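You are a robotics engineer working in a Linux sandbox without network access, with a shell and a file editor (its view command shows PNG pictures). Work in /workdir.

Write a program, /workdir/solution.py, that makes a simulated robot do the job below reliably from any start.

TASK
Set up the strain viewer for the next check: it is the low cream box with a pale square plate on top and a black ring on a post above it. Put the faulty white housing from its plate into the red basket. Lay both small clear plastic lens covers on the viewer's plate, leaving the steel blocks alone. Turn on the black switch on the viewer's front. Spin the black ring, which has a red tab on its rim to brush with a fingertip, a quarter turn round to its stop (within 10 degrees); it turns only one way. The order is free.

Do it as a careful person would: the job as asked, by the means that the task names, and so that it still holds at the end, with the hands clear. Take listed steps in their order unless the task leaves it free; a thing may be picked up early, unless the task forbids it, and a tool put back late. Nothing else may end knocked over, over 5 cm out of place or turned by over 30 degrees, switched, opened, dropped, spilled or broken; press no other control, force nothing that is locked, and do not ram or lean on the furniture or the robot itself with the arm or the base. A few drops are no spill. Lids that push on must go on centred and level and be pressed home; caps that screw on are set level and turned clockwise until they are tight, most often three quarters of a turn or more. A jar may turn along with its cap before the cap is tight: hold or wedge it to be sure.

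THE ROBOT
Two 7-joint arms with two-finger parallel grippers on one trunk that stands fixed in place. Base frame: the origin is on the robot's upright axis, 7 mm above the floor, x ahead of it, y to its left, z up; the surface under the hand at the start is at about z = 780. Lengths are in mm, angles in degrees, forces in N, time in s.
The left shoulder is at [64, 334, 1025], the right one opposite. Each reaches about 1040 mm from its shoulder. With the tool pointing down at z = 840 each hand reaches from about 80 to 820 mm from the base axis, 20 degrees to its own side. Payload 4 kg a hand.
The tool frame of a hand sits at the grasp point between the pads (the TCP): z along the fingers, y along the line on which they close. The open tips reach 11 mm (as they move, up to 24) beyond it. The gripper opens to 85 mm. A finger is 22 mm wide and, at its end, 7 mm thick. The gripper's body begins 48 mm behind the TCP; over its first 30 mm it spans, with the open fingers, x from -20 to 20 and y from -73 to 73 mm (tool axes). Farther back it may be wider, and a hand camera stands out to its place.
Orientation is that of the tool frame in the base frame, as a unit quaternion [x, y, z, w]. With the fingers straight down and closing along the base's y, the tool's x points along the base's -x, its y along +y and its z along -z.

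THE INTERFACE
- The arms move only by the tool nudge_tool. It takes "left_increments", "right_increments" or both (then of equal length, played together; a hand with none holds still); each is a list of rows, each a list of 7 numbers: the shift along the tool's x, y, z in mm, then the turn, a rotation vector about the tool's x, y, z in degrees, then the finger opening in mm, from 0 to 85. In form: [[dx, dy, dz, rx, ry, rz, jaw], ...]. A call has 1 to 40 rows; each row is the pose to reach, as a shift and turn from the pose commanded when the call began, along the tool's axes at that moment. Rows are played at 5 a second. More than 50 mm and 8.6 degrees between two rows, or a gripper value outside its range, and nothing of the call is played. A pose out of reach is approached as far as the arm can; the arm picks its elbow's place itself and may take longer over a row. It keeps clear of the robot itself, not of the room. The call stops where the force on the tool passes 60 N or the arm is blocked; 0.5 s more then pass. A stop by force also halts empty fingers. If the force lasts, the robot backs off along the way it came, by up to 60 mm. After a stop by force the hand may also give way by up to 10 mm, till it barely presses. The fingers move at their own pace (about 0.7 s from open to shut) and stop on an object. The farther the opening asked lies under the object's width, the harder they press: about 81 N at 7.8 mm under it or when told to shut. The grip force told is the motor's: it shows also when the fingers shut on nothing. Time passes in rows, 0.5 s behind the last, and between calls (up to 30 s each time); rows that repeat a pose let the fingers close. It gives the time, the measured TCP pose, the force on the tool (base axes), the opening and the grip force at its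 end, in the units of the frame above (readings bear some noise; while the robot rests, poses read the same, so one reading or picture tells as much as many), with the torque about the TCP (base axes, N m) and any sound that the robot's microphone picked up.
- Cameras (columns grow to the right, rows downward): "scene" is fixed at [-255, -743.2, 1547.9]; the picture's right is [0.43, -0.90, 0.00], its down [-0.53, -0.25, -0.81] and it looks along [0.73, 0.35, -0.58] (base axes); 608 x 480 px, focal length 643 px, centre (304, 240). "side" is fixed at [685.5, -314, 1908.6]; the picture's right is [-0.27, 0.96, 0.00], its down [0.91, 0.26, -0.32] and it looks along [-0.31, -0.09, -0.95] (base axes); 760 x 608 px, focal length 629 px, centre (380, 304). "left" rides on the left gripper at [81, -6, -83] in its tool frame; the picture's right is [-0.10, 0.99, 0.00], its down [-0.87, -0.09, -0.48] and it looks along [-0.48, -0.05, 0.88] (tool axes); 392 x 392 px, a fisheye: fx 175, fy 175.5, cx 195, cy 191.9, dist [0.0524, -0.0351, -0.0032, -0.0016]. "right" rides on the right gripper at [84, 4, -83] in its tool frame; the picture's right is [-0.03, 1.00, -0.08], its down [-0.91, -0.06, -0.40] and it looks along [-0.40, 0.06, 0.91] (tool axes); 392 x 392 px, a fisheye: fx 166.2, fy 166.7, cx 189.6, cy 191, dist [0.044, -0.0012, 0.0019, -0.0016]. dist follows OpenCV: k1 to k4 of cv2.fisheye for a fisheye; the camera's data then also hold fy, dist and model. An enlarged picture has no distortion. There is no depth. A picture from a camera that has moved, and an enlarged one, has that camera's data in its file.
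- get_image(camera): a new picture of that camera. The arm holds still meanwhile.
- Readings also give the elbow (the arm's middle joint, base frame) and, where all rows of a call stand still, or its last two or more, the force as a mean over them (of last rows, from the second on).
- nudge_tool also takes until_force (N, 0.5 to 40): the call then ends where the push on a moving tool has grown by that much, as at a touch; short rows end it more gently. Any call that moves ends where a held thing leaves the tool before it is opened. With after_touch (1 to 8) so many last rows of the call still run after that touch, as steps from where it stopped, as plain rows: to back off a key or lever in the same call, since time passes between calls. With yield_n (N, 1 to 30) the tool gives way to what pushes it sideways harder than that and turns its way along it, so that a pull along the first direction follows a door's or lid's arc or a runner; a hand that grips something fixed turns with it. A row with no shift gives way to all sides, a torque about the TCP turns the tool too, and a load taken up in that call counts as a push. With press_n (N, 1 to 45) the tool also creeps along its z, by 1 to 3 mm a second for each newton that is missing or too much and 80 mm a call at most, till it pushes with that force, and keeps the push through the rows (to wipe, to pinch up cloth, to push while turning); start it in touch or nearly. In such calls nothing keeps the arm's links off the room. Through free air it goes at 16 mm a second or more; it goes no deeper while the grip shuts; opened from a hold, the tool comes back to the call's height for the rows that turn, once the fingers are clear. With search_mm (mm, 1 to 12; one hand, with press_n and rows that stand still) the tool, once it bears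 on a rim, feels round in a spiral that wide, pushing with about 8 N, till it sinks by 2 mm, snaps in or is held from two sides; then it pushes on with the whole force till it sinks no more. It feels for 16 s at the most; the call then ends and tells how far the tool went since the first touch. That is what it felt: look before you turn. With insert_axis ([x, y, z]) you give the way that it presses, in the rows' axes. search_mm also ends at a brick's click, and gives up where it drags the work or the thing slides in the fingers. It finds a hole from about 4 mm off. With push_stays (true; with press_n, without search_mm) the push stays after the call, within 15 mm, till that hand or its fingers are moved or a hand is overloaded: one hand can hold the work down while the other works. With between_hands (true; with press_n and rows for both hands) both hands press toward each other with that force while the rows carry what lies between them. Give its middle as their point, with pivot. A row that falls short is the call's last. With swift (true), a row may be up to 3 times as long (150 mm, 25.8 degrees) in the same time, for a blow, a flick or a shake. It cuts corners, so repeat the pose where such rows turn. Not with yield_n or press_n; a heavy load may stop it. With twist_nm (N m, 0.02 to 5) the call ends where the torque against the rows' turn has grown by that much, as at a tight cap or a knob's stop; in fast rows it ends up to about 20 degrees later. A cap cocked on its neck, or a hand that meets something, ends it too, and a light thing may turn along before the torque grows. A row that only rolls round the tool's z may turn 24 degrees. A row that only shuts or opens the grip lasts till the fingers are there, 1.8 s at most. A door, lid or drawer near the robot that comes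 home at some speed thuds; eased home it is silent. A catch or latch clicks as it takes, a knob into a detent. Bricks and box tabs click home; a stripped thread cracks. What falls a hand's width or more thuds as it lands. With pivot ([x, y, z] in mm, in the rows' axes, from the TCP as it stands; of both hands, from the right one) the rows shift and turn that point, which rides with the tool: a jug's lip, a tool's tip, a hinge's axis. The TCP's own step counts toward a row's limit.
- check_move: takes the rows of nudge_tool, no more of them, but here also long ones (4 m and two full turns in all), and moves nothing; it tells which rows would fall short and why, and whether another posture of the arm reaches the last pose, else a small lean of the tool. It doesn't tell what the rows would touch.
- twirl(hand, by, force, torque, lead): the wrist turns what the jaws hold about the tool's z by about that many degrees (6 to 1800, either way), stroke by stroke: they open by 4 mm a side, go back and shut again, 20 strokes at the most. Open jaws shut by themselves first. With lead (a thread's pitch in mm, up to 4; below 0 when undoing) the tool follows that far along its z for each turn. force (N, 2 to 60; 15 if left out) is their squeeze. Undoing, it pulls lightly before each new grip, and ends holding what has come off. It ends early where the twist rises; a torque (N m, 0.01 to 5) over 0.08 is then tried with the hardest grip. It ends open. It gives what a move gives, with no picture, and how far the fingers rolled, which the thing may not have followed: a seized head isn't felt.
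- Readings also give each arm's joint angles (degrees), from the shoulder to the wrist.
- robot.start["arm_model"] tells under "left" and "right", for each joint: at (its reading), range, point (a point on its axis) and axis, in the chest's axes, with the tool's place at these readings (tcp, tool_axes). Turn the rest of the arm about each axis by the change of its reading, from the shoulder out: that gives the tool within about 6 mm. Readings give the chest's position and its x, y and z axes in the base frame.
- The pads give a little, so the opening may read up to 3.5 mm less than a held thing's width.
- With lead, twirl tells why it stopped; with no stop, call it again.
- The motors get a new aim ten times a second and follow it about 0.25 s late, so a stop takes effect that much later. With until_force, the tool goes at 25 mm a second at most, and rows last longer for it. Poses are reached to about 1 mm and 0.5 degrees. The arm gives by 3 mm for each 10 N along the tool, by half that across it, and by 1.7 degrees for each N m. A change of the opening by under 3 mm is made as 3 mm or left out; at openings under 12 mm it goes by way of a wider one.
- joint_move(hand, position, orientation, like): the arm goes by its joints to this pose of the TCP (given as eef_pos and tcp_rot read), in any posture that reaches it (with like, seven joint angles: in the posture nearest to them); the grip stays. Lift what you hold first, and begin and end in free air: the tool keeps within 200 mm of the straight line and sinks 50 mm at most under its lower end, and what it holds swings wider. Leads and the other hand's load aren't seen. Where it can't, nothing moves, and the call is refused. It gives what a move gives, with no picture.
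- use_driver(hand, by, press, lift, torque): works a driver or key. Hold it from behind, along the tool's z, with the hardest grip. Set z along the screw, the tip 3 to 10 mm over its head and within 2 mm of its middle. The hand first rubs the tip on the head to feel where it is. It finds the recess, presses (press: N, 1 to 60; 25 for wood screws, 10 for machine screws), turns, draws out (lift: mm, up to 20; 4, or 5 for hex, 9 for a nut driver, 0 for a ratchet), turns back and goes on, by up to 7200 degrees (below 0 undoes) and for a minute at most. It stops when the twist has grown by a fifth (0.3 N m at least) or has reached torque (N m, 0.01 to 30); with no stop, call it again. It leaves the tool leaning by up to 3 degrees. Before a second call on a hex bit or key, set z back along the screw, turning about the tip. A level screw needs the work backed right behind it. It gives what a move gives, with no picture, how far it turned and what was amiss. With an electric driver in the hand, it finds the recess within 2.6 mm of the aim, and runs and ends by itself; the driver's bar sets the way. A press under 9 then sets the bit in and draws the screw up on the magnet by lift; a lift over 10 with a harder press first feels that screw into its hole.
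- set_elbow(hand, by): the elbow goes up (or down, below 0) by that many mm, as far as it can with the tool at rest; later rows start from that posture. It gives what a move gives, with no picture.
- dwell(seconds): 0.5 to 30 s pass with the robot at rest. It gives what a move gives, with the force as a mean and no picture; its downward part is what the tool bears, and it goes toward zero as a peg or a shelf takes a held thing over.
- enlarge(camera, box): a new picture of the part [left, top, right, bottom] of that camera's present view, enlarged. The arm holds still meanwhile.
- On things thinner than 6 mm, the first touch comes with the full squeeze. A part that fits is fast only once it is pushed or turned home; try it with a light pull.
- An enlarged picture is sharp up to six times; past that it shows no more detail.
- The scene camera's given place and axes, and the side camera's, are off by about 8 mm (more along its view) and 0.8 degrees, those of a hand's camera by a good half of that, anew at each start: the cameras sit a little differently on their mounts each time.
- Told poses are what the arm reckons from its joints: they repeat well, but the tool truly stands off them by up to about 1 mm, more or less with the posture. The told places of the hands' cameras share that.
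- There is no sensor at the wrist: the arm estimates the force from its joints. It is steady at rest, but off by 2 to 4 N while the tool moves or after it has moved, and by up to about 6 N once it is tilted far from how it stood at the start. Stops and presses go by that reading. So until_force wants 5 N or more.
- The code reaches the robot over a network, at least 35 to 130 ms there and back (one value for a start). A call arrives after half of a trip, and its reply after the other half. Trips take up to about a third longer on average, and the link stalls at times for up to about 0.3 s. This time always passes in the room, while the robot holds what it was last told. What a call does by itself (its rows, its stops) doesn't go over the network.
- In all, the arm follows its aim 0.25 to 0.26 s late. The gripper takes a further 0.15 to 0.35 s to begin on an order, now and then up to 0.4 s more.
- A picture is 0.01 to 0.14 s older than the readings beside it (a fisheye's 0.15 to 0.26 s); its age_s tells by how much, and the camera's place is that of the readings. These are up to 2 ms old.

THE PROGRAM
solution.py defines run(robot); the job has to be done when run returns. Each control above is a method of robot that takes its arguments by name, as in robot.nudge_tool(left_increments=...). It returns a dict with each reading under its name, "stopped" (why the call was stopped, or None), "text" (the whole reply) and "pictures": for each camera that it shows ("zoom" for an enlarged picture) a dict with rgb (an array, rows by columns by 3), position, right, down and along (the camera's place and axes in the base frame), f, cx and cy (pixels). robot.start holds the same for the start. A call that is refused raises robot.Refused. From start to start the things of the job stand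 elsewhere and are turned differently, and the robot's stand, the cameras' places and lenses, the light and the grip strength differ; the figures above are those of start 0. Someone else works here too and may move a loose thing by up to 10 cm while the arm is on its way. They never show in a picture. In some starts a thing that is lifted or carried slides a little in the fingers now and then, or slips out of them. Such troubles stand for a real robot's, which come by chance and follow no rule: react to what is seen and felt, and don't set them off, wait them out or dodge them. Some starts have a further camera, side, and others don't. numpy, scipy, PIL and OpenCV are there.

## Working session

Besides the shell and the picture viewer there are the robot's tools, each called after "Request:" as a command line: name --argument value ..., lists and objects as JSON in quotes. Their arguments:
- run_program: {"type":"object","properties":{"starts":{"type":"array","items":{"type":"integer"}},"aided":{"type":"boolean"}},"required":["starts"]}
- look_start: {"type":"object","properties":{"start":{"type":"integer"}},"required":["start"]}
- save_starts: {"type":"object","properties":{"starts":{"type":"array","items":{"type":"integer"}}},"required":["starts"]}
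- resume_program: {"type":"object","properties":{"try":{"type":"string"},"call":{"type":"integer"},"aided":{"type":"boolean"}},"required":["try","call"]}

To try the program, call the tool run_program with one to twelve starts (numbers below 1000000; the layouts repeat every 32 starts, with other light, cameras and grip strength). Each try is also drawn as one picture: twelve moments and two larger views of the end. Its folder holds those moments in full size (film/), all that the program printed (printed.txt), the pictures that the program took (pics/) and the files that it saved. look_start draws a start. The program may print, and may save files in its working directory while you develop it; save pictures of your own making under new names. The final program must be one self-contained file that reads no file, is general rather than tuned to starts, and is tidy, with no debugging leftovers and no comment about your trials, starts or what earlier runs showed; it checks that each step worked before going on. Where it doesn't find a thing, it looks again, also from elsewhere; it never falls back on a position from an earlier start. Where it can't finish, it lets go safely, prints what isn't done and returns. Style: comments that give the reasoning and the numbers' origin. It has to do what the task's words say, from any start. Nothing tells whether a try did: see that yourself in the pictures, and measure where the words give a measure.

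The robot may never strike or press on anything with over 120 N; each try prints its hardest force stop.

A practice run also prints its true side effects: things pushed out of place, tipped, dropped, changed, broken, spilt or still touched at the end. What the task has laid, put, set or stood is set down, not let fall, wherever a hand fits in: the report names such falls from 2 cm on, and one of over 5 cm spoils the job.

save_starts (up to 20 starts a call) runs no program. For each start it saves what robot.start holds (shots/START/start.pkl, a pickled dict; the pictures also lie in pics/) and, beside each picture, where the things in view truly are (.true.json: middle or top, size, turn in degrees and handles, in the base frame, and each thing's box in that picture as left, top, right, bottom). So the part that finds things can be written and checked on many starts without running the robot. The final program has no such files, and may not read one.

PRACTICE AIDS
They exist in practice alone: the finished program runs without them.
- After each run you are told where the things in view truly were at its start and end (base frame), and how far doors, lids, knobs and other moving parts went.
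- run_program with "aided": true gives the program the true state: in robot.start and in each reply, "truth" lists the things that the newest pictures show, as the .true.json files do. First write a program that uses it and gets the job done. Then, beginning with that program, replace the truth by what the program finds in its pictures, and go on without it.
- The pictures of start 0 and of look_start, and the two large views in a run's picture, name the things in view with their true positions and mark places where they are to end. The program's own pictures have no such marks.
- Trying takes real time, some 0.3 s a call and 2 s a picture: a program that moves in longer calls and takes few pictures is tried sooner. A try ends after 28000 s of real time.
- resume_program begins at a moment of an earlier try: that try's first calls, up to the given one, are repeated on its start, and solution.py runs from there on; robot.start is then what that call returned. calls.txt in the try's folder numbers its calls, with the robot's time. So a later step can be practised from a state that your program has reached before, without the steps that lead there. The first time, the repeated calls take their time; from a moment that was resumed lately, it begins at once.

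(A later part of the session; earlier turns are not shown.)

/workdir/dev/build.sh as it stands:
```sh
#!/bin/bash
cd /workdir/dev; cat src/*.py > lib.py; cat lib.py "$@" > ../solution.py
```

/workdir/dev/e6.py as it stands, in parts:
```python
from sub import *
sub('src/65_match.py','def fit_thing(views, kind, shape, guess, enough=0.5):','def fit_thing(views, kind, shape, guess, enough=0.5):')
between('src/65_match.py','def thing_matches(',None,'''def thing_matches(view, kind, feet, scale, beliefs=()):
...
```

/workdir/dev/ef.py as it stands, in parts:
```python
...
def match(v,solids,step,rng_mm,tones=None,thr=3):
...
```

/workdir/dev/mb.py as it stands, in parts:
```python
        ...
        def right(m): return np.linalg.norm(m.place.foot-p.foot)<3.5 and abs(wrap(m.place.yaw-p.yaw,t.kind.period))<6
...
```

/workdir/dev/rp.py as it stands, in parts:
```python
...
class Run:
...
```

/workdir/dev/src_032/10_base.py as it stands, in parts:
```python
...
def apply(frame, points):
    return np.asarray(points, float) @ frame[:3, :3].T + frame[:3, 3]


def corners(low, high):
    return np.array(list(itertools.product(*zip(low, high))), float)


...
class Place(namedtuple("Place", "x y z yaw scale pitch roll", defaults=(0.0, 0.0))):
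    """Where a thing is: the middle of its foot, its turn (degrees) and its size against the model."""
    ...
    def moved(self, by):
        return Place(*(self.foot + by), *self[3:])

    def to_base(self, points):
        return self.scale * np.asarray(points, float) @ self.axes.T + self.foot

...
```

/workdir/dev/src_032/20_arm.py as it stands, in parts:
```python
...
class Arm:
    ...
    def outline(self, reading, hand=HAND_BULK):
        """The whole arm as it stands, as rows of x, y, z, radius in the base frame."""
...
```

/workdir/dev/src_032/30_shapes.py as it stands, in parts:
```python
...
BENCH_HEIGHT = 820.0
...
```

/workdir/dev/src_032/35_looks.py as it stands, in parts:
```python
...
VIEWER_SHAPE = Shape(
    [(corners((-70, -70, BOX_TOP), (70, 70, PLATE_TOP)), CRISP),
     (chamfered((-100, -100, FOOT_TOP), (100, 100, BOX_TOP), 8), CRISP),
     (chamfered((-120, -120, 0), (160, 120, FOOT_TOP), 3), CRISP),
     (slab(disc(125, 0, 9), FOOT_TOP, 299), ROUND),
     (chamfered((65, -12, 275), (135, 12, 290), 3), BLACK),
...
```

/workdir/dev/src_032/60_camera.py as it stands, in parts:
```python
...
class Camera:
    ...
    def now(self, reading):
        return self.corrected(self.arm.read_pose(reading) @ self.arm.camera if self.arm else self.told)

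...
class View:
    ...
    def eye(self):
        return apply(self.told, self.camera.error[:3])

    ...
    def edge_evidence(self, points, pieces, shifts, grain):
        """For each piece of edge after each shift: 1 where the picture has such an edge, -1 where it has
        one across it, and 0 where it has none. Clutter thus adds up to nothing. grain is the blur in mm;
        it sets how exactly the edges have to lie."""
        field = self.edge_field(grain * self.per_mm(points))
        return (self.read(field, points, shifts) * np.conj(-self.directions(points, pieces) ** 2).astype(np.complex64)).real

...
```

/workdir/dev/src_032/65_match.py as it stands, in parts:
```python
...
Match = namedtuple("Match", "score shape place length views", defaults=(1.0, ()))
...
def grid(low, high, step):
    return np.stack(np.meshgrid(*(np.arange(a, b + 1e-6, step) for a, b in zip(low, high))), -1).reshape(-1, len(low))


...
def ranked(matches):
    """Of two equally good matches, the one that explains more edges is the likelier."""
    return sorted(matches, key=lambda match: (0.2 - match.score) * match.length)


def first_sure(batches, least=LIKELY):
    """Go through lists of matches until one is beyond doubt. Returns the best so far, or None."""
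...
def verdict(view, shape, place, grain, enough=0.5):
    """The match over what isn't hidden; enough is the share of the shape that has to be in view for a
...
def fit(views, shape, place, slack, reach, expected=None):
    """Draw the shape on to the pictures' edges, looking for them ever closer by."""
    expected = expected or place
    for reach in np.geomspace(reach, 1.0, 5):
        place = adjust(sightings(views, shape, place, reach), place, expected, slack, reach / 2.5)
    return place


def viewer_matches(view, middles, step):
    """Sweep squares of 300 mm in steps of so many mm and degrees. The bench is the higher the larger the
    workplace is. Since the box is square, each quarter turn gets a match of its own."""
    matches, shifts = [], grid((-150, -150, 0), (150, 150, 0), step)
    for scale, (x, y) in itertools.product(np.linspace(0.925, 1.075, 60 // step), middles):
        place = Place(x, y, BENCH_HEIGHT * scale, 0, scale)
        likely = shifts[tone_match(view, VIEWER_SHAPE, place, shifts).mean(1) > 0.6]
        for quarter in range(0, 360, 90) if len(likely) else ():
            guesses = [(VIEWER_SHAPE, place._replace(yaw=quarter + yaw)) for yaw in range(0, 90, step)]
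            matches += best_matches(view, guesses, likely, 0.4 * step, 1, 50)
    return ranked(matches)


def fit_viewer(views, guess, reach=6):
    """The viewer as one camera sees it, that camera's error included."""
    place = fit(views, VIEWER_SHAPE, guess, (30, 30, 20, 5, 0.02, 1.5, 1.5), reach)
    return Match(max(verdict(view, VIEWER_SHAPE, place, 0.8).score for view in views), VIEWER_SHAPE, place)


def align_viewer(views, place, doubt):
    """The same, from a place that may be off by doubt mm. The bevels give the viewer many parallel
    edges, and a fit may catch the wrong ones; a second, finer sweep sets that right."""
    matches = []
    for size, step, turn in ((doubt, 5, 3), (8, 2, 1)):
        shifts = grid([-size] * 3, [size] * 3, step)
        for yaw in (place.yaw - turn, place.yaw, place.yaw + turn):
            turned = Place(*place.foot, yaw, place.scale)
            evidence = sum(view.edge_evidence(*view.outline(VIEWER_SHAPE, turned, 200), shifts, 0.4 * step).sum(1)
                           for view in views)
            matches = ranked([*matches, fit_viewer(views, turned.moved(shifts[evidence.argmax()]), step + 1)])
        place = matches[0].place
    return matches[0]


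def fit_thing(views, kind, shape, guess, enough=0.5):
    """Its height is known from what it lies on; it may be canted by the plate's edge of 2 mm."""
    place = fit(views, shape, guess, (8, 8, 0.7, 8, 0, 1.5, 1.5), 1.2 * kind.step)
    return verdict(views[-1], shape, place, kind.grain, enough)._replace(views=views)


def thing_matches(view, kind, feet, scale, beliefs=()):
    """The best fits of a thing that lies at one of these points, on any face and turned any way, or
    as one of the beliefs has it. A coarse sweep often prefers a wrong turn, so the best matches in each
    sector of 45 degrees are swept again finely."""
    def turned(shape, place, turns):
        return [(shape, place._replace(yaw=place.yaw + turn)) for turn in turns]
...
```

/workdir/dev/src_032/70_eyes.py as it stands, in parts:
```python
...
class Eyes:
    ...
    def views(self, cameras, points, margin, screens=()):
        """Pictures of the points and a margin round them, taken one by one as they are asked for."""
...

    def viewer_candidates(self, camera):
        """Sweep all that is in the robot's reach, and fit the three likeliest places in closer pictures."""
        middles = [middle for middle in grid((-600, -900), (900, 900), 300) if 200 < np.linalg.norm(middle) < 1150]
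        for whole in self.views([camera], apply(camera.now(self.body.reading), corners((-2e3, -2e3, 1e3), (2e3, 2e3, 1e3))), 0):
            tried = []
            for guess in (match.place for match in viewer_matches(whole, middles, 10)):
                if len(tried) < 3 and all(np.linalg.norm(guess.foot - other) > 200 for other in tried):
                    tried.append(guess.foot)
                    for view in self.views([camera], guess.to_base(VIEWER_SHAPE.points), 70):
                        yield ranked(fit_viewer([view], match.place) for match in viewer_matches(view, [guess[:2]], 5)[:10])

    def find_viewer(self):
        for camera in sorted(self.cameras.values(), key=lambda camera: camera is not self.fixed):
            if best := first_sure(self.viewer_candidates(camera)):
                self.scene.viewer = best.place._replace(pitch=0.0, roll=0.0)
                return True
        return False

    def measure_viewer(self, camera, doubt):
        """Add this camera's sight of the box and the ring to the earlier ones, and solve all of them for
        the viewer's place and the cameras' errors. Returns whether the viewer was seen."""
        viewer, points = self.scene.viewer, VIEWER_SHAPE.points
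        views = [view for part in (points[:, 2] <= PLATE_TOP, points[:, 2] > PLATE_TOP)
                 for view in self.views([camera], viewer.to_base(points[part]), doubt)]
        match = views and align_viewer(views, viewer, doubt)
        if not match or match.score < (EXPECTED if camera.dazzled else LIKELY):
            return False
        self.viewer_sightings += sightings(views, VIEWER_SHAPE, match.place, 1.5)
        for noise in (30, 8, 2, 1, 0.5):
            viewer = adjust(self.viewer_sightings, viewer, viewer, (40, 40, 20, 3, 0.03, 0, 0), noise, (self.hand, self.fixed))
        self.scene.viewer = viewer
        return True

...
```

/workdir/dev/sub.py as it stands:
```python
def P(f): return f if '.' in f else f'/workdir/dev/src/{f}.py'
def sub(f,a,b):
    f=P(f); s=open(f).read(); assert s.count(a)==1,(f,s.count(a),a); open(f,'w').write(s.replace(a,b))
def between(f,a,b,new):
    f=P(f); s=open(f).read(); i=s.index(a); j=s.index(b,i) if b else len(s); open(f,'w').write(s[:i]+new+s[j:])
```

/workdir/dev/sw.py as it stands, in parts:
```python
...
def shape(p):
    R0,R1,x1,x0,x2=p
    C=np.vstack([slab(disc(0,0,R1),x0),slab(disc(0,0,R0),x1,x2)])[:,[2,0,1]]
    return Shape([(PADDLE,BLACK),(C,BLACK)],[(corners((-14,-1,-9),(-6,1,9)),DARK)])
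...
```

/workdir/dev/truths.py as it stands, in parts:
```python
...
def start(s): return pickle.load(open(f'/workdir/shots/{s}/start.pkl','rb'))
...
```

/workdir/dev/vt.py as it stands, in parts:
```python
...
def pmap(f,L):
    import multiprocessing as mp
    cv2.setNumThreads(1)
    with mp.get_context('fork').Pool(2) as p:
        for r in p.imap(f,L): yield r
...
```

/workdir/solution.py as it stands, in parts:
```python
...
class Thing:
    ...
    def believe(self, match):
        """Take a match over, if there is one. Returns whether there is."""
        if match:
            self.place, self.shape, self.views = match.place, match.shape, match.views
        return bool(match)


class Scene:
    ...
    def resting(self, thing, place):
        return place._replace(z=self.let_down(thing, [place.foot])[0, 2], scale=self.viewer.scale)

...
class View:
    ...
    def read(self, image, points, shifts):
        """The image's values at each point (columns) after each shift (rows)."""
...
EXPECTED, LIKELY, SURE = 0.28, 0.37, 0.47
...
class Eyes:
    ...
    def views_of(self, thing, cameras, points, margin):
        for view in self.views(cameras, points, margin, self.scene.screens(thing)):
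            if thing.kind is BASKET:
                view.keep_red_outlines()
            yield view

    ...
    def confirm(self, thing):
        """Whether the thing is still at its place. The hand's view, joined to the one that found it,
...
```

```bash
cd /workdir/dev; export OMP_NUM_THREADS=1 OPENBLAS_NUM_THREADS=1; cat > e.py <<'E'
from sub import *
sub('65_match','np.linspace(0.925, 1.075, 60 // step)','np.linspace(0.91, 1.09, 70 // step)')
between('65_match','def fit_viewer(','def fit_thing(','''def align_viewer(views, place, doubt):
    """The viewer as one camera sees it, that camera's error included, from a place that may be off by
    doubt mm. The bevels give it many parallel edges, and a fit may catch the wrong ones; a second,
    finer sweep sets that right."""
    matches = []
    for size, step, turn in ((doubt, 5, 3), (8, 2, 1)):
        shifts = grid([-size] * 3, [size] * 3, step)
        for yaw in (place.yaw - turn, place.yaw, place.yaw + turn):
            turned = Place(*place.foot, yaw, place.scale)
            evidence = sum(view.edge_evidence(*view.outline(VIEWER_SHAPE, turned, 200), shifts, 0.4 * step).sum(1)
                           for view in views)
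            guess = turned.moved(shifts[evidence.argmax()])
            fitted = fit(views, VIEWER_SHAPE, guess, (30, 30, 20, 5, 0.02, 1.5, 1.5), step + 1)
            score = max(verdict(view, VIEWER_SHAPE, fitted, 0.8).score for view in views)
            matches = ranked([*matches, Match(score, VIEWER_SHAPE, fitted)])
        place = matches[0].place
    return matches[0]


def on_its_bench(place, eye):
    """A larger viewer farther from the eye looks the same. This is the one whose size suits its height."""
    stretch = eye[2] / (BENCH_HEIGHT * place.scale + eye[2] - place.z)
    return Place(*(eye + stretch * (place.foot - eye)), place.yaw, stretch * place.scale)


''')
between('70_eyes','    def viewer_candidates(','    def measure_viewer(','''    def viewer_candidates(self, camera):
        """Sweep all that is in the robot's reach, and fit the three likeliest places in closer pictures."""
        middles = [middle for middle in grid((-600, -900), (900, 900), 300) if 200 < np.linalg.norm(middle) < 1150]
        all_in_view = apply(camera.now(self.body.reading), corners((-2e3, -2e3, 1e3), (2e3, 2e3, 1e3)))
        for whole in self.views([camera], all_in_view, 0):
            tried = []
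            for guess in (match.place for match in viewer_matches(whole, middles, 10)):
                if len(tried) < 3 and all(np.linalg.norm(guess.foot - other) > 200 for other in tried):
                    tried.append(guess.foot)
                    for view in self.views([camera], guess.to_base(VIEWER_SHAPE.points), 70):
                        starts = viewer_matches(view, [guess[:2]], 5)[:10]
                        yield [align_viewer([view], start.place, 25) for start in starts]

    def find_viewer(self):
        for camera in sorted(self.cameras.values(), key=lambda camera: camera is not self.fixed):
            if best := first_sure(self.viewer_candidates(camera)):
                self.scene.viewer = on_its_bench(best.place, camera.now(self.body.reading)[:3, 3])
                return True
        return False

''')
E
python3 e.py; grep -n fit_viewer src/*.py *.py | grep -v "^lib" | head; ./build.sh dbg.py; cat > vb.py <<'E'
"""first fit of the viewer from the fixed camera, over all logged runs"""
from rp import *
def one(run):
    try: r=Run(run); v=r.view(1); b=r.L[1]['best']
    except Exception: return None
    g=np.round(np.array(b[2][:2])/10)*10; t0=time.process_time()
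    C=[align_viewer([v],m.place,25) for m in viewer_matches(v,[g],5)[:10]]; best=ranked(C)[0]; p=on_its_bench(best.place,v.eye); t=Place(*r.L[-1]['viewer']); o=Place(*b[2])
    P=VIEWER_SHAPE.points
    return run,best.score,sum(m.score>best.score-.08 for m in C),np.linalg.norm(p.to_base(P)-t.to_base(P),axis=1).max(),np.linalg.norm(o._replace(pitch=0,roll=0).to_base(P)-t.to_base(P),axis=1).max(),time.process_time()-t0
R={}
for d in sorted(glob.glob('/workdir/runs/0[123]*')):
    if os.path.exists(d+'/log.pkl') and d.split('/')[-1]>'015': R[d.split('start')[1]]=d.split('/')[-1]
A=[x for x in pmap(one,list(R.values())) if x]
for x in A:
    if x[1]<.5 or x[2]<4 or x[3]>45: print(x[0],np.array(x[1:]))
print(len(A)); print(np.percentile([x[1:] for x in A],[0,10,50,90,100],axis=0))
E
time timeout 570 python3 vb.py
```

```text
e.py:3:between('65_match','def fit_viewer(','def fit_thing(','''def align_viewer(views, place, doubt):
v2.py:6:    m=ranked(fit_viewer([v],g.place) for g in viewer_matches(v,[M[0].place[:2]],5)[:8])[0]
vb.py:16:    def fits(M): return [fit_viewer([v],m.place) for m in M[:10]]
015_start69 [ 0.6   3.   12.29 12.41  4.87]
018_start47 [ 0.54  3.   24.65 25.3   3.93]
024_start155 [ 0.66  3.   19.96 20.22  4.1 ]
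028_start201 [0.73 3.   8.19 8.21 4.7 ]
029_start229 [ 0.69  3.   13.61 13.45  4.5 ]
030_start239 [ 0.49  3.   30.39 30.47  2.89]
032_start207 [ 0.57  3.   16.73 16.7   3.31]
030_start218 [ 0.48  9.   13.2  13.37  3.3 ]
032_start302 [ 0.63  3.   27.45 27.56  3.46]
90
[[  0.48   3.     2.55   2.79   2.36]
 [  0.56   4.     7.06   7.61   2.94]
 [  0.63   5.5   15.53  16.46   3.77]
 [  0.71   8.    26.4   26.74   5.28]
 [  0.75   9.    40.88 118.75   7.34]]
real	3m4.210s
user	5m58.565s
sys	0m0.876s
```

```bash
cd /workdir/dev; cat > e.py <<'E'
from sub import *
between('70_eyes','    def confirm(','    # ---- controls','''    def confirm(self, thing):
        """Whether the thing is still at its place. The hand's view also sharpens that place, if it is
        a plain one or can be joined to the one that found it; the fixed camera is too far off for that."""
        kind, place = thing.kind, self.scene.resting(thing, thing.place)
        for view in self.views_of(thing, [self.hand, self.fixed], place.to_base(thing.shape.points), 25):
            earlier = [old for old in thing.views if old.camera is view.camera]
            match = fit_thing([*earlier, view], kind, thing.shape, place)
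            if match.score > EXPECTED:
                if view.camera is self.hand and (earlier or match.score > SURE):
                    thing.believe(match)
                return True
        return False

''')
E
python3 e.py; ./build.sh dbg.py; python3 -c "import ast;ast.parse(open('/workdir/solution.py').read())"
```

```text
(no output)
```

Request:
run_program --starts '[311,312,313,314,315,316,317,318,319,320,321,322]'

```text
start 311: the program ran to its end; ended at 350 s after 187 calls; force stops 0; side effects: none; picture: runs/033_start311/film.png
truly, at the start (base frame, mm): faulty housing middle [570.0, -383.0, 892.0], turned 124.0 degrees; reject basket middle [355.0, -155.0, 824.0], turned 123.0 degrees; sample lens cover middle [595.0, -671.0, 802.0], turned 6.0 degrees; strain viewer stage top [527.0, -454.0, 883.0], turned -83.0 degrees; dull lens cover middle [810.0, -206.0, 802.0], turned 86.0 degrees; strain viewer switch middle [420.0, -468.0, 845.0], turned to 0.0 degrees (shut 0.0, open 90.0); strain viewer filter ring middle [520.0, -455.0, 1067.0], turned to 0.0 degrees (shut 0.0, open 90.0); thickness gauge plunger middle [447.0, 67.0, 1037.0], slid to -0.0 (shut 0.0, open 43.0)
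truly, at the end (base frame, mm): faulty housing middle [353.0, -155.0, 807.0], turned 33.0 degrees; reject basket middle [355.0, -155.0, 824.0], turned 123.0 degrees; sample lens cover middle [504.0, -484.0, 891.0], turned 52.0 degrees; strain viewer stage top [527.0, -454.0, 883.0], turned -83.0 degrees; dull lens cover middle [552.0, -424.0, 891.0], turned -8.0 degrees; strain viewer switch middle [420.0, -468.0, 845.0], turned to 90.0 degrees (shut 0.0, open 90.0); strain viewer filter ring middle [523.0, -457.0, 1067.0], turned to 90.0 degrees (shut 0.0, open 90.0); light booth light selector middle [423.0, 383.0, 1226.0], turned to 0.0 degrees (shut 0.0, open 120.0); colour record sheet middle [274.0, 510.0, 795.0], its own corners [[188.0, 594.0, 795.0], [230.0, 397.0, 795.0], [361.0, 425.0, 795.0], [319.0, 622.0, 795.0]], 100% lying open
truly, parts that move: strain viewer switch turns from 0 (shut) to 90 (open) degrees: 0 at the start, 0 to 90 on the way, 90 at the end; strain viewer filter ring turns from 0 (shut) to 90 (open) degrees: 0 at the start, 0 to 90 on the way, 90 at the end; thickness gauge plunger slides from 0 (shut) to 43 (open) mm: -0 at the start, -0 to -0 on the way, -0 at the end; light booth light selector turns from 0 (shut) to 120 (open) degrees: 0 at the start, 0 to 0 on the way, 0 at the end; test bench third drawer slides from 0 (shut) to 330 (open) mm: 0 at the start, 0 to 0 on the way, 0 at the end
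The strain viewer is set up.

start 312: the program ran to its end; ended at 317 s after 181 calls; force stops 0; side effects: none; picture: runs/033_start312/film.png
truly, at the start (base frame, mm): faulty housing middle [554.0, -531.0, 882.0], turned -105.0 degrees; reject basket middle [501.0, -221.0, 814.0], turned 113.0 degrees; sample lens cover middle [443.0, -596.0, 792.0], turned -104.0 degrees; strain viewer stage top [574.0, -462.0, 872.0], turned -83.0 degrees; dull lens cover middle [796.0, -280.0, 792.0], turned -56.0 degrees; strain viewer switch middle [467.0, -475.0, 834.0], turned to 0.0 degrees (shut 0.0, open 90.0); strain viewer filter ring middle [567.0, -463.0, 1055.0], turned to 0.0 degrees (shut 0.0, open 90.0); thickness gauge plunger middle [496.0, 57.0, 1026.0], slid to -0.0 (shut 0.0, open 43.0)
truly, at the end (base frame, mm): faulty housing middle [499.0, -220.0, 797.0], turned -97.0 degrees; reject basket middle [501.0, -221.0, 814.0], turned 113.0 degrees; sample lens cover middle [551.0, -489.0, 880.0], turned -125.0 degrees; strain viewer stage top [574.0, -462.0, 872.0], turned -83.0 degrees; dull lens cover middle [598.0, -433.0, 880.0], turned -98.0 degrees; strain viewer switch middle [467.0, -475.0, 834.0], turned to 90.0 degrees (shut 0.0, open 90.0); strain viewer filter ring middle [569.0, -465.0, 1055.0], turned to 90.0 degrees (shut 0.0, open 90.0); colour record sheet middle [325.0, 497.0, 785.0], its own corners [[239.0, 582.0, 785.0], [280.0, 386.0, 785.0], [411.0, 413.0, 785.0], [370.0, 609.0, 785.0]], 100% lying open
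truly, parts that move: strain viewer switch turns from 0 (shut) to 90 (open) degrees: 0 at the start, 0 to 90 on the way, 90 at the end; strain viewer filter ring turns from 0 (shut) to 90 (open) degrees: 0 at the start, 0 to 90 on the way, 90 at the end; thickness gauge plunger slides from 0 (shut) to 43 (open) mm: -0 at the start, -0 to -0 on the way, -0 at the end; test bench third drawer slides from 0 (shut) to 328 (open) mm: 0 at the start, 0 to 0 on the way, 0 at the end
The strain viewer is set up.

start 313: the program ran to its end; ended at 521 s after 257 calls; force stops 0; side effects: none; picture: runs/033_start313/film.png
truly, at the start (base frame, mm): faulty housing middle [550.0, -565.0, 884.0], turned 20.0 degrees; reject basket middle [398.0, -294.0, 815.0], turned 103.0 degrees; sample lens cover middle [362.0, -707.0, 794.0], turned -117.0 degrees; strain viewer stage top [497.0, -564.0, 874.0], turned -94.0 degrees; dull lens cover middle [772.0, -448.0, 794.0], turned 17.0 degrees; strain viewer switch middle [389.0, -556.0, 836.0], turned to 0.0 degrees (shut 0.0, open 90.0); strain viewer filter ring middle [490.0, -563.0, 1058.0], turned to 0.0 degrees (shut 0.0, open 90.0); thickness gauge plunger middle [517.0, -36.0, 1028.0], slid to -0.0 (shut 0.0, open 43.0); light booth light selector middle [554.0, 278.0, 1217.0], turned to -0.0 degrees (shut 0.0, open 120.0)
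truly, at the end (base frame, mm): faulty housing middle [397.0, -295.0, 798.0], turned -136.0 degrees; reject basket middle [398.0, -294.0, 815.0], turned 103.0 degrees; sample lens cover middle [468.0, -589.0, 882.0], turned -124.0 degrees; strain viewer stage top [497.0, -564.0, 874.0], turned -94.0 degrees; dull lens cover middle [527.0, -537.0, 882.0], turned -34.0 degrees; strain viewer switch middle [389.0, -556.0, 836.0], turned to 90.0 degrees (shut 0.0, open 90.0); strain viewer filter ring middle [492.0, -566.0, 1058.0], turned to 90.0 degrees (shut 0.0, open 90.0); light booth light selector middle [554.0, 278.0, 1217.0], turned to -0.0 degrees (shut 0.0, open 120.0); colour record sheet middle [432.0, 431.0, 786.0], its own corners [[363.0, 531.0, 786.0], [367.0, 329.0, 786.0], [501.0, 332.0, 786.0], [498.0, 533.0, 786.0]], 100% lying open
truly, parts that move: strain viewer switch turns from 0 (shut) to 90 (open) degrees: 0 at the start, 0 to 90 on the way, 90 at the end; strain viewer filter ring turns from 0 (shut) to 90 (open) degrees: 0 at the start, 0 to 90 on the way, 90 at the end; thickness gauge plunger slides from 0 (shut) to 43 (open) mm: -0 at the start, -0 to -0 on the way, -0 at the end; light booth light selector turns from 0 (shut) to 120 (open) degrees: -0 at the start, -0 to -0 on the way, -0 at the end; test bench third drawer slides from 0 (shut) to 330 (open) mm: 0 at the start, 0 to 0 on the way, 0 at the end
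Trying again: the arm was stopped on its way (stopped (right hand): the held thing left the tool; the commanded pose is now the measured one).
Trying again: the arm was stopped on its way (stopped (right hand): the held thing left the tool; the commanded pose is now the measured one).
The strain viewer is set up.

start 314: the program ran to its end; ended at 429 s after 244 calls; force stops 0; side effects: none; picture: runs/033_start314/film.png
truly, at the start (base frame, mm): faulty housing middle [509.0, -554.0, 887.0], turned -57.0 degrees; reject basket middle [374.0, -255.0, 818.0], turned -76.0 degrees; sample lens cover middle [360.0, -810.0, 797.0], turned -35.0 degrees; strain viewer stage top [458.0, -555.0, 877.0], turned -90.0 degrees; dull lens cover middle [692.0, -496.0, 797.0], turned 91.0 degrees; strain viewer switch middle [350.0, -556.0, 839.0], turned to 0.0 degrees (shut 0.0, open 90.0); strain viewer filter ring middle [451.0, -555.0, 1062.0], turned to 0.0 degrees (shut 0.0, open 90.0); thickness gauge plunger middle [439.0, -26.0, 1032.0], slid to -0.0 (shut 0.0, open 43.0)
truly, at the end (base frame, mm): faulty housing middle [373.0, -256.0, 801.0], turned -166.0 degrees; reject basket middle [374.0, -255.0, 818.0], turned -76.0 degrees; sample lens cover middle [431.0, -584.0, 885.0], turned 30.0 degrees; strain viewer stage top [458.0, -555.0, 877.0], turned -90.0 degrees; dull lens cover middle [486.0, -528.0, 885.0], turned 60.0 degrees; strain viewer switch middle [350.0, -556.0, 839.0], turned to 90.0 degrees (shut 0.0, open 90.0); strain viewer filter ring middle [454.0, -557.0, 1062.0], turned to 90.0 degrees (shut 0.0, open 90.0)
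truly, parts that move: strain viewer switch turns from 0 (shut) to 90 (open) degrees: 0 at the start, 0 to 90 on the way, 90 at the end; strain viewer filter ring turns from 0 (shut) to 90 (open) degrees: 0 at the start, 0 to 90 on the way, 90 at the end; thickness gauge plunger slides from 0 (shut) to 43 (open) mm: -0 at the start, -0 to -0 on the way, -0 at the end; test bench third drawer slides from 0 (shut) to 331 (open) mm: 0 at the start, 0 to 0 on the way, 0 at the end; light booth light selector turns from 0 (shut) to 120 (open) degrees: -0 at the start, -0 to -0 on the way, -0 at the end
Trying again: the fingers missed the housing.
The strain viewer is set up.

start 315: the program ran to its end; ended at 458 s after 240 calls; force stops 0; side effects: none; picture: runs/033_start315/film.png
truly, at the start (base frame, mm): faulty housing middle [693.0, 480.0, 972.0], turned -96.0 degrees; reject basket middle [809.0, 658.0, 897.0], turned 78.0 degrees; sample lens cover middle [509.0, 358.0, 874.0], turned -18.0 degrees; strain viewer stage top [663.0, 418.0, 962.0], turned -139.0 degrees; dull lens cover middle [927.0, 199.0, 874.0], turned -39.0 degrees; strain viewer switch middle [585.0, 507.0, 920.0], turned to 0.0 degrees (shut 0.0, open 90.0); strain viewer filter ring middle [658.0, 424.0, 1163.0], turned to 0.0 degrees (shut 0.0, open 90.0)
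truly, at the end (base frame, mm): faulty housing middle [804.0, 661.0, 879.0], turned 3.0 degrees; reject basket middle [809.0, 658.0, 897.0], turned 78.0 degrees; sample lens cover middle [660.0, 375.0, 970.0], turned -34.0 degrees; strain viewer stage top [663.0, 418.0, 962.0], turned -139.0 degrees; dull lens cover middle [620.0, 420.0, 970.0], turned -109.0 degrees; strain viewer switch middle [585.0, 507.0, 920.0], turned to 90.0 degrees (shut 0.0, open 90.0); strain viewer filter ring middle [658.0, 420.0, 1163.0], turned to 90.0 degrees (shut 0.0, open 90.0)
truly, parts that move: strain viewer switch turns from 0 (shut) to 90 (open) degrees: 0 at the start, 0 to 90 on the way, 90 at the end; strain viewer filter ring turns from 0 (shut) to 90 (open) degrees: 0 at the start, 0 to 90 on the way, 90 at the end; test bench third drawer slides from 0 (shut) to 361 (open) mm: 0 at the start, 0 to 0 on the way, 0 at the end; thickness gauge plunger slides from 0 (shut) to 47 (open) mm: -0 at the start, -0 to -0 on the way, -0 at the end
Trying again: the fingers missed the housing.
The strain viewer is set up.

start 316: the program ran to its end; ended at 342 s after 186 calls; force stops 0; side effects: none; picture: runs/033_start316/film.png
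truly, at the start (base frame, mm): faulty housing middle [393.0, -620.0, 985.0], turned -121.0 degrees; reject basket middle [311.0, -302.0, 910.0], turned 69.0 degrees; sample lens cover middle [349.0, -861.0, 886.0], turned 142.0 degrees; strain viewer stage top [441.0, -598.0, 975.0], turned -96.0 degrees; dull lens cover middle [657.0, -483.0, 886.0], turned -174.0 degrees; strain viewer switch middle [322.0, -586.0, 933.0], turned to 0.0 degrees (shut 0.0, open 90.0); strain viewer filter ring middle [433.0, -597.0, 1178.0], turned to 0.0 degrees (shut 0.0, open 90.0); colour record sheet middle [408.0, 502.0, 878.0], its own corners [[336.0, 615.0, 878.0], [332.0, 392.0, 878.0], [480.0, 390.0, 878.0], [484.0, 612.0, 878.0]], 100% lying open; thickness gauge plunger middle [484.0, -17.0, 1145.0], slid to -0.0 (shut 0.0, open 48.0); duster middle [711.0, -236.0, 878.0], its own corners [[808.0, -151.0, 878.0], [631.0, -139.0, 878.0], [617.0, -316.0, 878.0], [794.0, -328.0, 878.0]], 100% lying open
truly, at the end (base frame, mm): faulty housing middle [332.0, -315.0, 891.0], turned -21.0 degrees; reject basket middle [311.0, -302.0, 910.0], turned 69.0 degrees; sample lens cover middle [406.0, -626.0, 983.0], turned -156.0 degrees; strain viewer stage top [441.0, -598.0, 975.0], turned -96.0 degrees; dull lens cover middle [475.0, -573.0, 983.0], turned 159.0 degrees; strain viewer switch middle [322.0, -586.0, 933.0], turned to 90.0 degrees (shut 0.0, open 90.0); strain viewer filter ring middle [435.0, -600.0, 1178.0], turned to 90.0 degrees (shut 0.0, open 90.0); colour record sheet middle [408.0, 502.0, 878.0], its own corners [[336.0, 615.0, 878.0], [332.0, 392.0, 878.0], [480.0, 390.0, 878.0], [484.0, 612.0, 878.0]], 100% lying open; thickness gauge plunger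 middle [484.0, -17.0, 1145.0], slid to -0.0 (shut 0.0, open 48.0)
truly, parts that move: strain viewer switch turns from 0 (shut) to 90 (open) degrees: 0 at the start, 0 to 90 on the way, 90 at the end; strain viewer filter ring turns from 0 (shut) to 90 (open) degrees: 0 at the start, 0 to 90 on the way, 90 at the end; thickness gauge plunger slides from 0 (shut) to 48 (open) mm: -0 at the start, -0 to -0 on the way, -0 at the end; test bench third drawer slides from 0 (shut) to 365 (open) mm: 0 at the start, 0 to 0 on the way, 0 at the end
The strain viewer is set up.

start 317: the program ran to its end; ended at 367 s after 188 calls; force stops 0; side effects: none; picture: runs/033_start317/film.png
truly, at the start (base frame, mm): faulty housing middle [438.0, -633.0, 990.0], turned -25.0 degrees; reject basket middle [400.0, -300.0, 914.0], turned 92.0 degrees; sample lens cover middle [293.0, -780.0, 890.0], turned -142.0 degrees; strain viewer stage top [471.0, -605.0, 980.0], turned -94.0 degrees; dull lens cover middle [677.0, -374.0, 890.0], turned 64.0 degrees; strain viewer switch middle [351.0, -595.0, 937.0], turned to 0.0 degrees (shut 0.0, open 90.0); strain viewer filter ring middle [463.0, -604.0, 1184.0], turned to 0.0 degrees (shut 0.0, open 90.0); colour record sheet middle [406.0, 499.0, 882.0], its own corners [[330.0, 610.0, 882.0], [333.0, 386.0, 882.0], [481.0, 388.0, 882.0], [479.0, 611.0, 882.0]], 100% lying open; thickness gauge plunger middle [497.0, -20.0, 1150.0], slid to -0.0 (shut 0.0, open 48.0); test bench third drawer middle [382.0, -587.0, 747.0], slid to 0.0 (shut 0.0, open 366.0)
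truly, at the end (base frame, mm): faulty housing middle [421.0, -247.0, 896.0], turned 61.0 degrees; reject basket middle [400.0, -300.0, 914.0], turned 92.0 degrees; sample lens cover middle [438.0, -634.0, 988.0], turned -139.0 degrees; strain viewer stage top [471.0, -605.0, 980.0], turned -94.0 degrees; dull lens cover middle [504.0, -576.0, 988.0], turned 11.0 degrees; strain viewer switch middle [351.0, -595.0, 937.0], turned to 90.0 degrees (shut 0.0, open 90.0); strain viewer filter ring middle [465.0, -607.0, 1184.0], turned to 90.0 degrees (shut 0.0, open 90.0); colour record sheet middle [406.0, 499.0, 882.0], its own corners [[330.0, 610.0, 882.0], [333.0, 386.0, 882.0], [481.0, 388.0, 882.0], [479.0, 611.0, 882.0]], 100% lying open; thickness gauge plunger middle [497.0, -20.0, 1150.0], slid to -0.0 (shut 0.0, open 48.0)
truly, parts that move: strain viewer switch turns from 0 (shut) to 90 (open) degrees: 0 at the start, 0 to 90 on the way, 90 at the end; strain viewer filter ring turns from 0 (shut) to 90 (open) degrees: 0 at the start, 0 to 90 on the way, 90 at the end; thickness gauge plunger slides from 0 (shut) to 48 (open) mm: -0 at the start, -0 to -0 on the way, -0 at the end; test bench third drawer slides from 0 (shut) to 366 (open) mm: 0 at the start, 0 to 0 on the way, 0 at the end; light booth light selector turns from 0 (shut) to 120 (open) degrees: 0 at the start, 0 to 0 on the way, 0 at the end
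The strain viewer is set up.

start 318: the program ran to its end; ended at 330 s after 181 calls; force stops 0; side effects: none; picture: runs/033_start318/film.png
truly, at the start (base frame, mm): faulty housing middle [453.0, -530.0, 864.0], turned -146.0 degrees; reject basket middle [363.0, -207.0, 796.0], turned -2.0 degrees; sample lens cover middle [447.0, -686.0, 775.0], turned -138.0 degrees; strain viewer stage top [519.0, -525.0, 854.0], turned -87.0 degrees; dull lens cover middle [581.0, -327.0, 775.0], turned -84.0 degrees; strain viewer switch middle [413.0, -531.0, 817.0], turned to 0.0 degrees (shut 0.0, open 90.0); strain viewer filter ring middle [512.0, -525.0, 1035.0], turned to 0.0 degrees (shut 0.0, open 90.0); thickness gauge plunger middle [474.0, -9.0, 1006.0], slid to -0.0 (shut 0.0, open 42.0)
truly, at the end (base frame, mm): faulty housing middle [412.0, -206.0, 780.0], turned -2.0 degrees; reject basket middle [363.0, -207.0, 796.0], turned -2.0 degrees; sample lens cover middle [495.0, -554.0, 862.0], turned -117.0 degrees; strain viewer stage top [519.0, -525.0, 854.0], turned -87.0 degrees; dull lens cover middle [546.0, -496.0, 862.0], turned -101.0 degrees; strain viewer switch middle [413.0, -531.0, 817.0], turned to 90.0 degrees (shut 0.0, open 90.0); strain viewer filter ring middle [515.0, -528.0, 1035.0], turned to 90.0 degrees (shut 0.0, open 90.0); colour chip middle [293.0, 800.0, 774.0], turned -83.0 degrees
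truly, parts that move: strain viewer switch turns from 0 (shut) to 90 (open) degrees: 0 at the start, 0 to 90 on the way, 90 at the end; strain viewer filter ring turns from 0 (shut) to 90 (open) degrees: 0 at the start, 0 to 90 on the way, 90 at the end; thickness gauge plunger slides from 0 (shut) to 42 (open) mm: -0 at the start, -0 to -0 on the way, -0 at the end; test bench third drawer slides from 0 (shut) to 324 (open) mm: 0 at the start, 0 to 0 on the way, 0 at the end
The strain viewer is set up.

start 319: the program ran to its end; ended at 370 s after 192 calls; force stops 0; side effects: none; picture: runs/033_start319/film.png
truly, at the start (base frame, mm): faulty housing middle [456.0, -585.0, 884.0], turned -152.0 degrees; reject basket middle [288.0, -149.0, 815.0], turned -93.0 degrees; sample lens cover middle [413.0, -750.0, 793.0], turned 142.0 degrees; strain viewer stage top [458.0, -553.0, 874.0], turned -91.0 degrees; dull lens cover middle [644.0, -324.0, 793.0], turned -31.0 degrees; strain viewer switch middle [349.0, -550.0, 836.0], turned to 0.0 degrees (shut 0.0, open 90.0); strain viewer filter ring middle [451.0, -553.0, 1060.0], turned to 0.0 degrees (shut 0.0, open 90.0); thickness gauge plunger middle [454.0, -21.0, 1030.0], slid to -0.0 (shut 0.0, open 43.0)
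truly, at the end (base frame, mm): faulty housing middle [304.0, -199.0, 798.0], turned 117.0 degrees; reject basket middle [288.0, -149.0, 815.0], turned -93.0 degrees; sample lens cover middle [430.0, -580.0, 882.0], turned 163.0 degrees; strain viewer stage top [458.0, -553.0, 874.0], turned -91.0 degrees; dull lens cover middle [488.0, -524.0, 882.0], turned -91.0 degrees; strain viewer switch middle [349.0, -550.0, 836.0], turned to 90.0 degrees (shut 0.0, open 90.0); strain viewer filter ring middle [453.0, -555.0, 1060.0], turned to 90.0 degrees (shut 0.0, open 90.0)
truly, parts that move: strain viewer switch turns from 0 (shut) to 90 (open) degrees: 0 at the start, 0 to 90 on the way, 90 at the end; strain viewer filter ring turns from 0 (shut) to 90 (open) degrees: 0 at the start, 0 to 90 on the way, 90 at the end; thickness gauge plunger slides from 0 (shut) to 43 (open) mm: -0 at the start, -0 to -0 on the way, -0 at the end; test bench third drawer slides from 0 (shut) to 333 (open) mm: 0 at the start, 0 to 0 on the way, 0 at the end
The strain viewer is set up.

start 320: the program ran to its end; ended at 417 s after 263 calls; force stops 0; side effects: none; picture: runs/033_start320/film.png
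truly, at the start (base frame, mm): faulty housing middle [436.0, -485.0, 878.0], turned 85.0 degrees; reject basket middle [495.0, -230.0, 809.0], turned 141.0 degrees; sample lens cover middle [592.0, -719.0, 788.0], turned -80.0 degrees; strain viewer stage top [497.0, -538.0, 868.0], turned -93.0 degrees; dull lens cover middle [719.0, -381.0, 788.0], turned 10.0 degrees; strain viewer switch middle [389.0, -532.0, 830.0], turned to 0.0 degrees (shut 0.0, open 90.0); strain viewer filter ring middle [490.0, -538.0, 1052.0], turned to 0.0 degrees (shut 0.0, open 90.0); thickness gauge plunger middle [508.0, -10.0, 1022.0], slid to -0.0 (shut 0.0, open 43.0); light booth light selector middle [539.0, 305.0, 1211.0], turned to 0.0 degrees (shut 0.0, open 120.0)
truly, at the end (base frame, mm): faulty housing middle [494.0, -230.0, 792.0], turned -128.0 degrees; reject basket middle [495.0, -230.0, 809.0], turned 141.0 degrees; sample lens cover middle [468.0, -564.0, 876.0], turned -47.0 degrees; strain viewer stage top [497.0, -538.0, 868.0], turned -93.0 degrees; dull lens cover middle [527.0, -511.0, 876.0], turned -33.0 degrees; strain viewer switch middle [389.0, -532.0, 830.0], turned to 90.0 degrees (shut 0.0, open 90.0); strain viewer filter ring middle [492.0, -540.0, 1052.0], turned to 90.0 degrees (shut 0.0, open 90.0); light booth light selector middle [539.0, 305.0, 1211.0], turned to 0.0 degrees (shut 0.0, open 120.0)
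truly, parts that move: strain viewer switch turns from 0 (shut) to 90 (open) degrees: 0 at the start, 0 to 90 on the way, 90 at the end; strain viewer filter ring turns from 0 (shut) to 90 (open) degrees: 0 at the start, 0 to 90 on the way, 90 at the end; thickness gauge plunger slides from 0 (shut) to 43 (open) mm: -0 at the start, -0 to -0 on the way, -0 at the end; light booth light selector turns from 0 (shut) to 120 (open) degrees: 0 at the start, 0 to 0 on the way, 0 at the end; test bench third drawer slides from 0 (shut) to 330 (open) mm: 0 at the start, 0 to 0 on the way, 0 at the end
The strain viewer is set up.

start 321: the program ran to its end; ended at 376 s after 204 calls; force stops 0; side effects: none; picture: runs/033_start321/film.png
truly, at the start (base frame, mm): faulty housing middle [661.0, -592.0, 991.0], turned -99.0 degrees; reject basket middle [485.0, -177.0, 917.0], turned 176.0 degrees; sample lens cover middle [536.0, -799.0, 893.0], turned 21.0 degrees; strain viewer stage top [595.0, -549.0, 983.0], turned -88.0 degrees; dull lens cover middle [533.0, -329.0, 893.0], turned -60.0 degrees; strain viewer switch middle [473.0, -554.0, 940.0], turned to 0.0 degrees (shut 0.0, open 90.0); strain viewer filter ring middle [587.0, -549.0, 1190.0], turned to 0.0 degrees (shut 0.0, open 90.0); colour record sheet middle [397.0, 554.0, 885.0], its own corners [[307.0, 656.0, 884.0], [337.0, 432.0, 884.0], [486.0, 452.0, 884.0], [457.0, 676.0, 884.0]], 100% lying open; thickness gauge plunger middle [551.0, 43.0, 1156.0], slid to -0.0 (shut 0.0, open 49.0)
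truly, at the end (base frame, mm): faulty housing middle [483.0, -204.0, 896.0], turned -84.0 degrees; reject basket middle [485.0, -177.0, 917.0], turned 176.0 degrees; sample lens cover middle [566.0, -581.0, 992.0], turned 47.0 degrees; strain viewer stage top [595.0, -549.0, 983.0], turned -88.0 degrees; dull lens cover middle [625.0, -516.0, 992.0], turned -103.0 degrees; strain viewer switch middle [473.0, -554.0, 940.0], turned to 90.0 degrees (shut 0.0, open 90.0); strain viewer filter ring middle [590.0, -552.0, 1190.0], turned to 90.0 degrees (shut 0.0, open 90.0); colour record sheet middle [397.0, 554.0, 885.0], its own corners [[307.0, 656.0, 884.0], [337.0, 432.0, 884.0], [486.0, 452.0, 884.0], [457.0, 676.0, 884.0]], 100% lying open; thickness gauge plunger middle [551.0, 43.0, 1156.0], slid to -0.0 (shut 0.0, open 49.0)
truly, parts that move: strain viewer switch turns from 0 (shut) to 90 (open) degrees: 0 at the start, 0 to 90 on the way, 90 at the end; strain viewer filter ring turns from 0 (shut) to 90 (open) degrees: 0 at the start, 0 to 90 on the way, 90 at the end; thickness gauge plunger slides from 0 (shut) to 49 (open) mm: -0 at the start, -0 to -0 on the way, -0 at the end; test bench third drawer slides from 0 (shut) to 371 (open) mm: 0 at the start, 0 to 0 on the way, 0 at the end
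Trying again: the housing isn't seen where it was.
Trying again: the arm was stopped on its way (stopped (right hand): the held thing left the tool; the commanded pose is now the measured one).
The strain viewer is set up.

start 322: the program ran to its end; ended at 386 s after 214 calls; force stops 0; side effects: none; picture: runs/033_start322/film.png
truly, at the start (base frame, mm): faulty housing middle [556.0, -522.0, 977.0], turned -149.0 degrees; reject basket middle [435.0, -216.0, 901.0], turned -8.0 degrees; sample lens cover middle [308.0, -772.0, 878.0], turned -54.0 degrees; strain viewer stage top [509.0, -572.0, 966.0], turned -92.0 degrees; dull lens cover middle [891.0, -401.0, 878.0], turned -144.0 degrees; strain viewer switch middle [389.0, -567.0, 924.0], turned to 0.0 degrees (shut 0.0, open 90.0); strain viewer filter ring middle [501.0, -571.0, 1170.0], turned to 0.0 degrees (shut 0.0, open 90.0); light booth light selector middle [545.0, 360.0, 1346.0], turned to 0.0 degrees (shut 0.0, open 120.0); colour record sheet middle [406.0, 524.0, 870.0], its own corners [[327.0, 632.0, 869.0], [337.0, 410.0, 869.0], [485.0, 417.0, 869.0], [475.0, 639.0, 869.0]], 100% lying open; thickness gauge plunger middle [515.0, 11.0, 1137.0], slid to -0.0 (shut 0.0, open 48.0)
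truly, at the end (base frame, mm): faulty housing middle [436.0, -213.0, 883.0], turned 91.0 degrees; reject basket middle [435.0, -216.0, 901.0], turned -8.0 degrees; sample lens cover middle [477.0, -602.0, 975.0], turned -47.0 degrees; strain viewer stage top [509.0, -572.0, 966.0], turned -92.0 degrees; dull lens cover middle [541.0, -541.0, 975.0], turned 163.0 degrees; strain viewer switch middle [389.0, -567.0, 924.0], turned to 90.0 degrees (shut 0.0, open 90.0); strain viewer filter ring middle [504.0, -574.0, 1170.0], turned to 90.0 degrees (shut 0.0, open 90.0); light booth light selector middle [545.0, 360.0, 1346.0], turned to 0.0 degrees (shut 0.0, open 120.0); colour record sheet middle [406.0, 524.0, 870.0], its own corners [[327.0, 632.0, 869.0], [337.0, 410.0, 869.0], [485.0, 417.0, 869.0], [475.0, 639.0, 869.0]], 100% lying open; thickness gauge plunger middle [515.0, 11.0, 1137.0], slid to -0.0 (shut 0.0, open 48.0)
truly, parts that move: strain viewer switch turns from 0 (shut) to 90 (open) degrees: 0 at the start, 0 to 90 on the way, 90 at the end; strain viewer filter ring turns from 0 (shut) to 90 (open) degrees: 0 at the start, 0 to 90 on the way, 90 at the end; light booth light selector turns from 0 (shut) to 120 (open) degrees: 0 at the start, 0 to 0 on the way, 0 at the end; thickness gauge plunger slides from 0 (shut) to 48 (open) mm: -0 at the start, -0 to -0 on the way, -0 at the end; test bench third drawer slides from 0 (shut) to 365 (open) mm: 0 at the start, 0 to 0 on the way, 0 at the end
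Trying again: the fingers missed the lens cover.
The strain viewer is set up.
```

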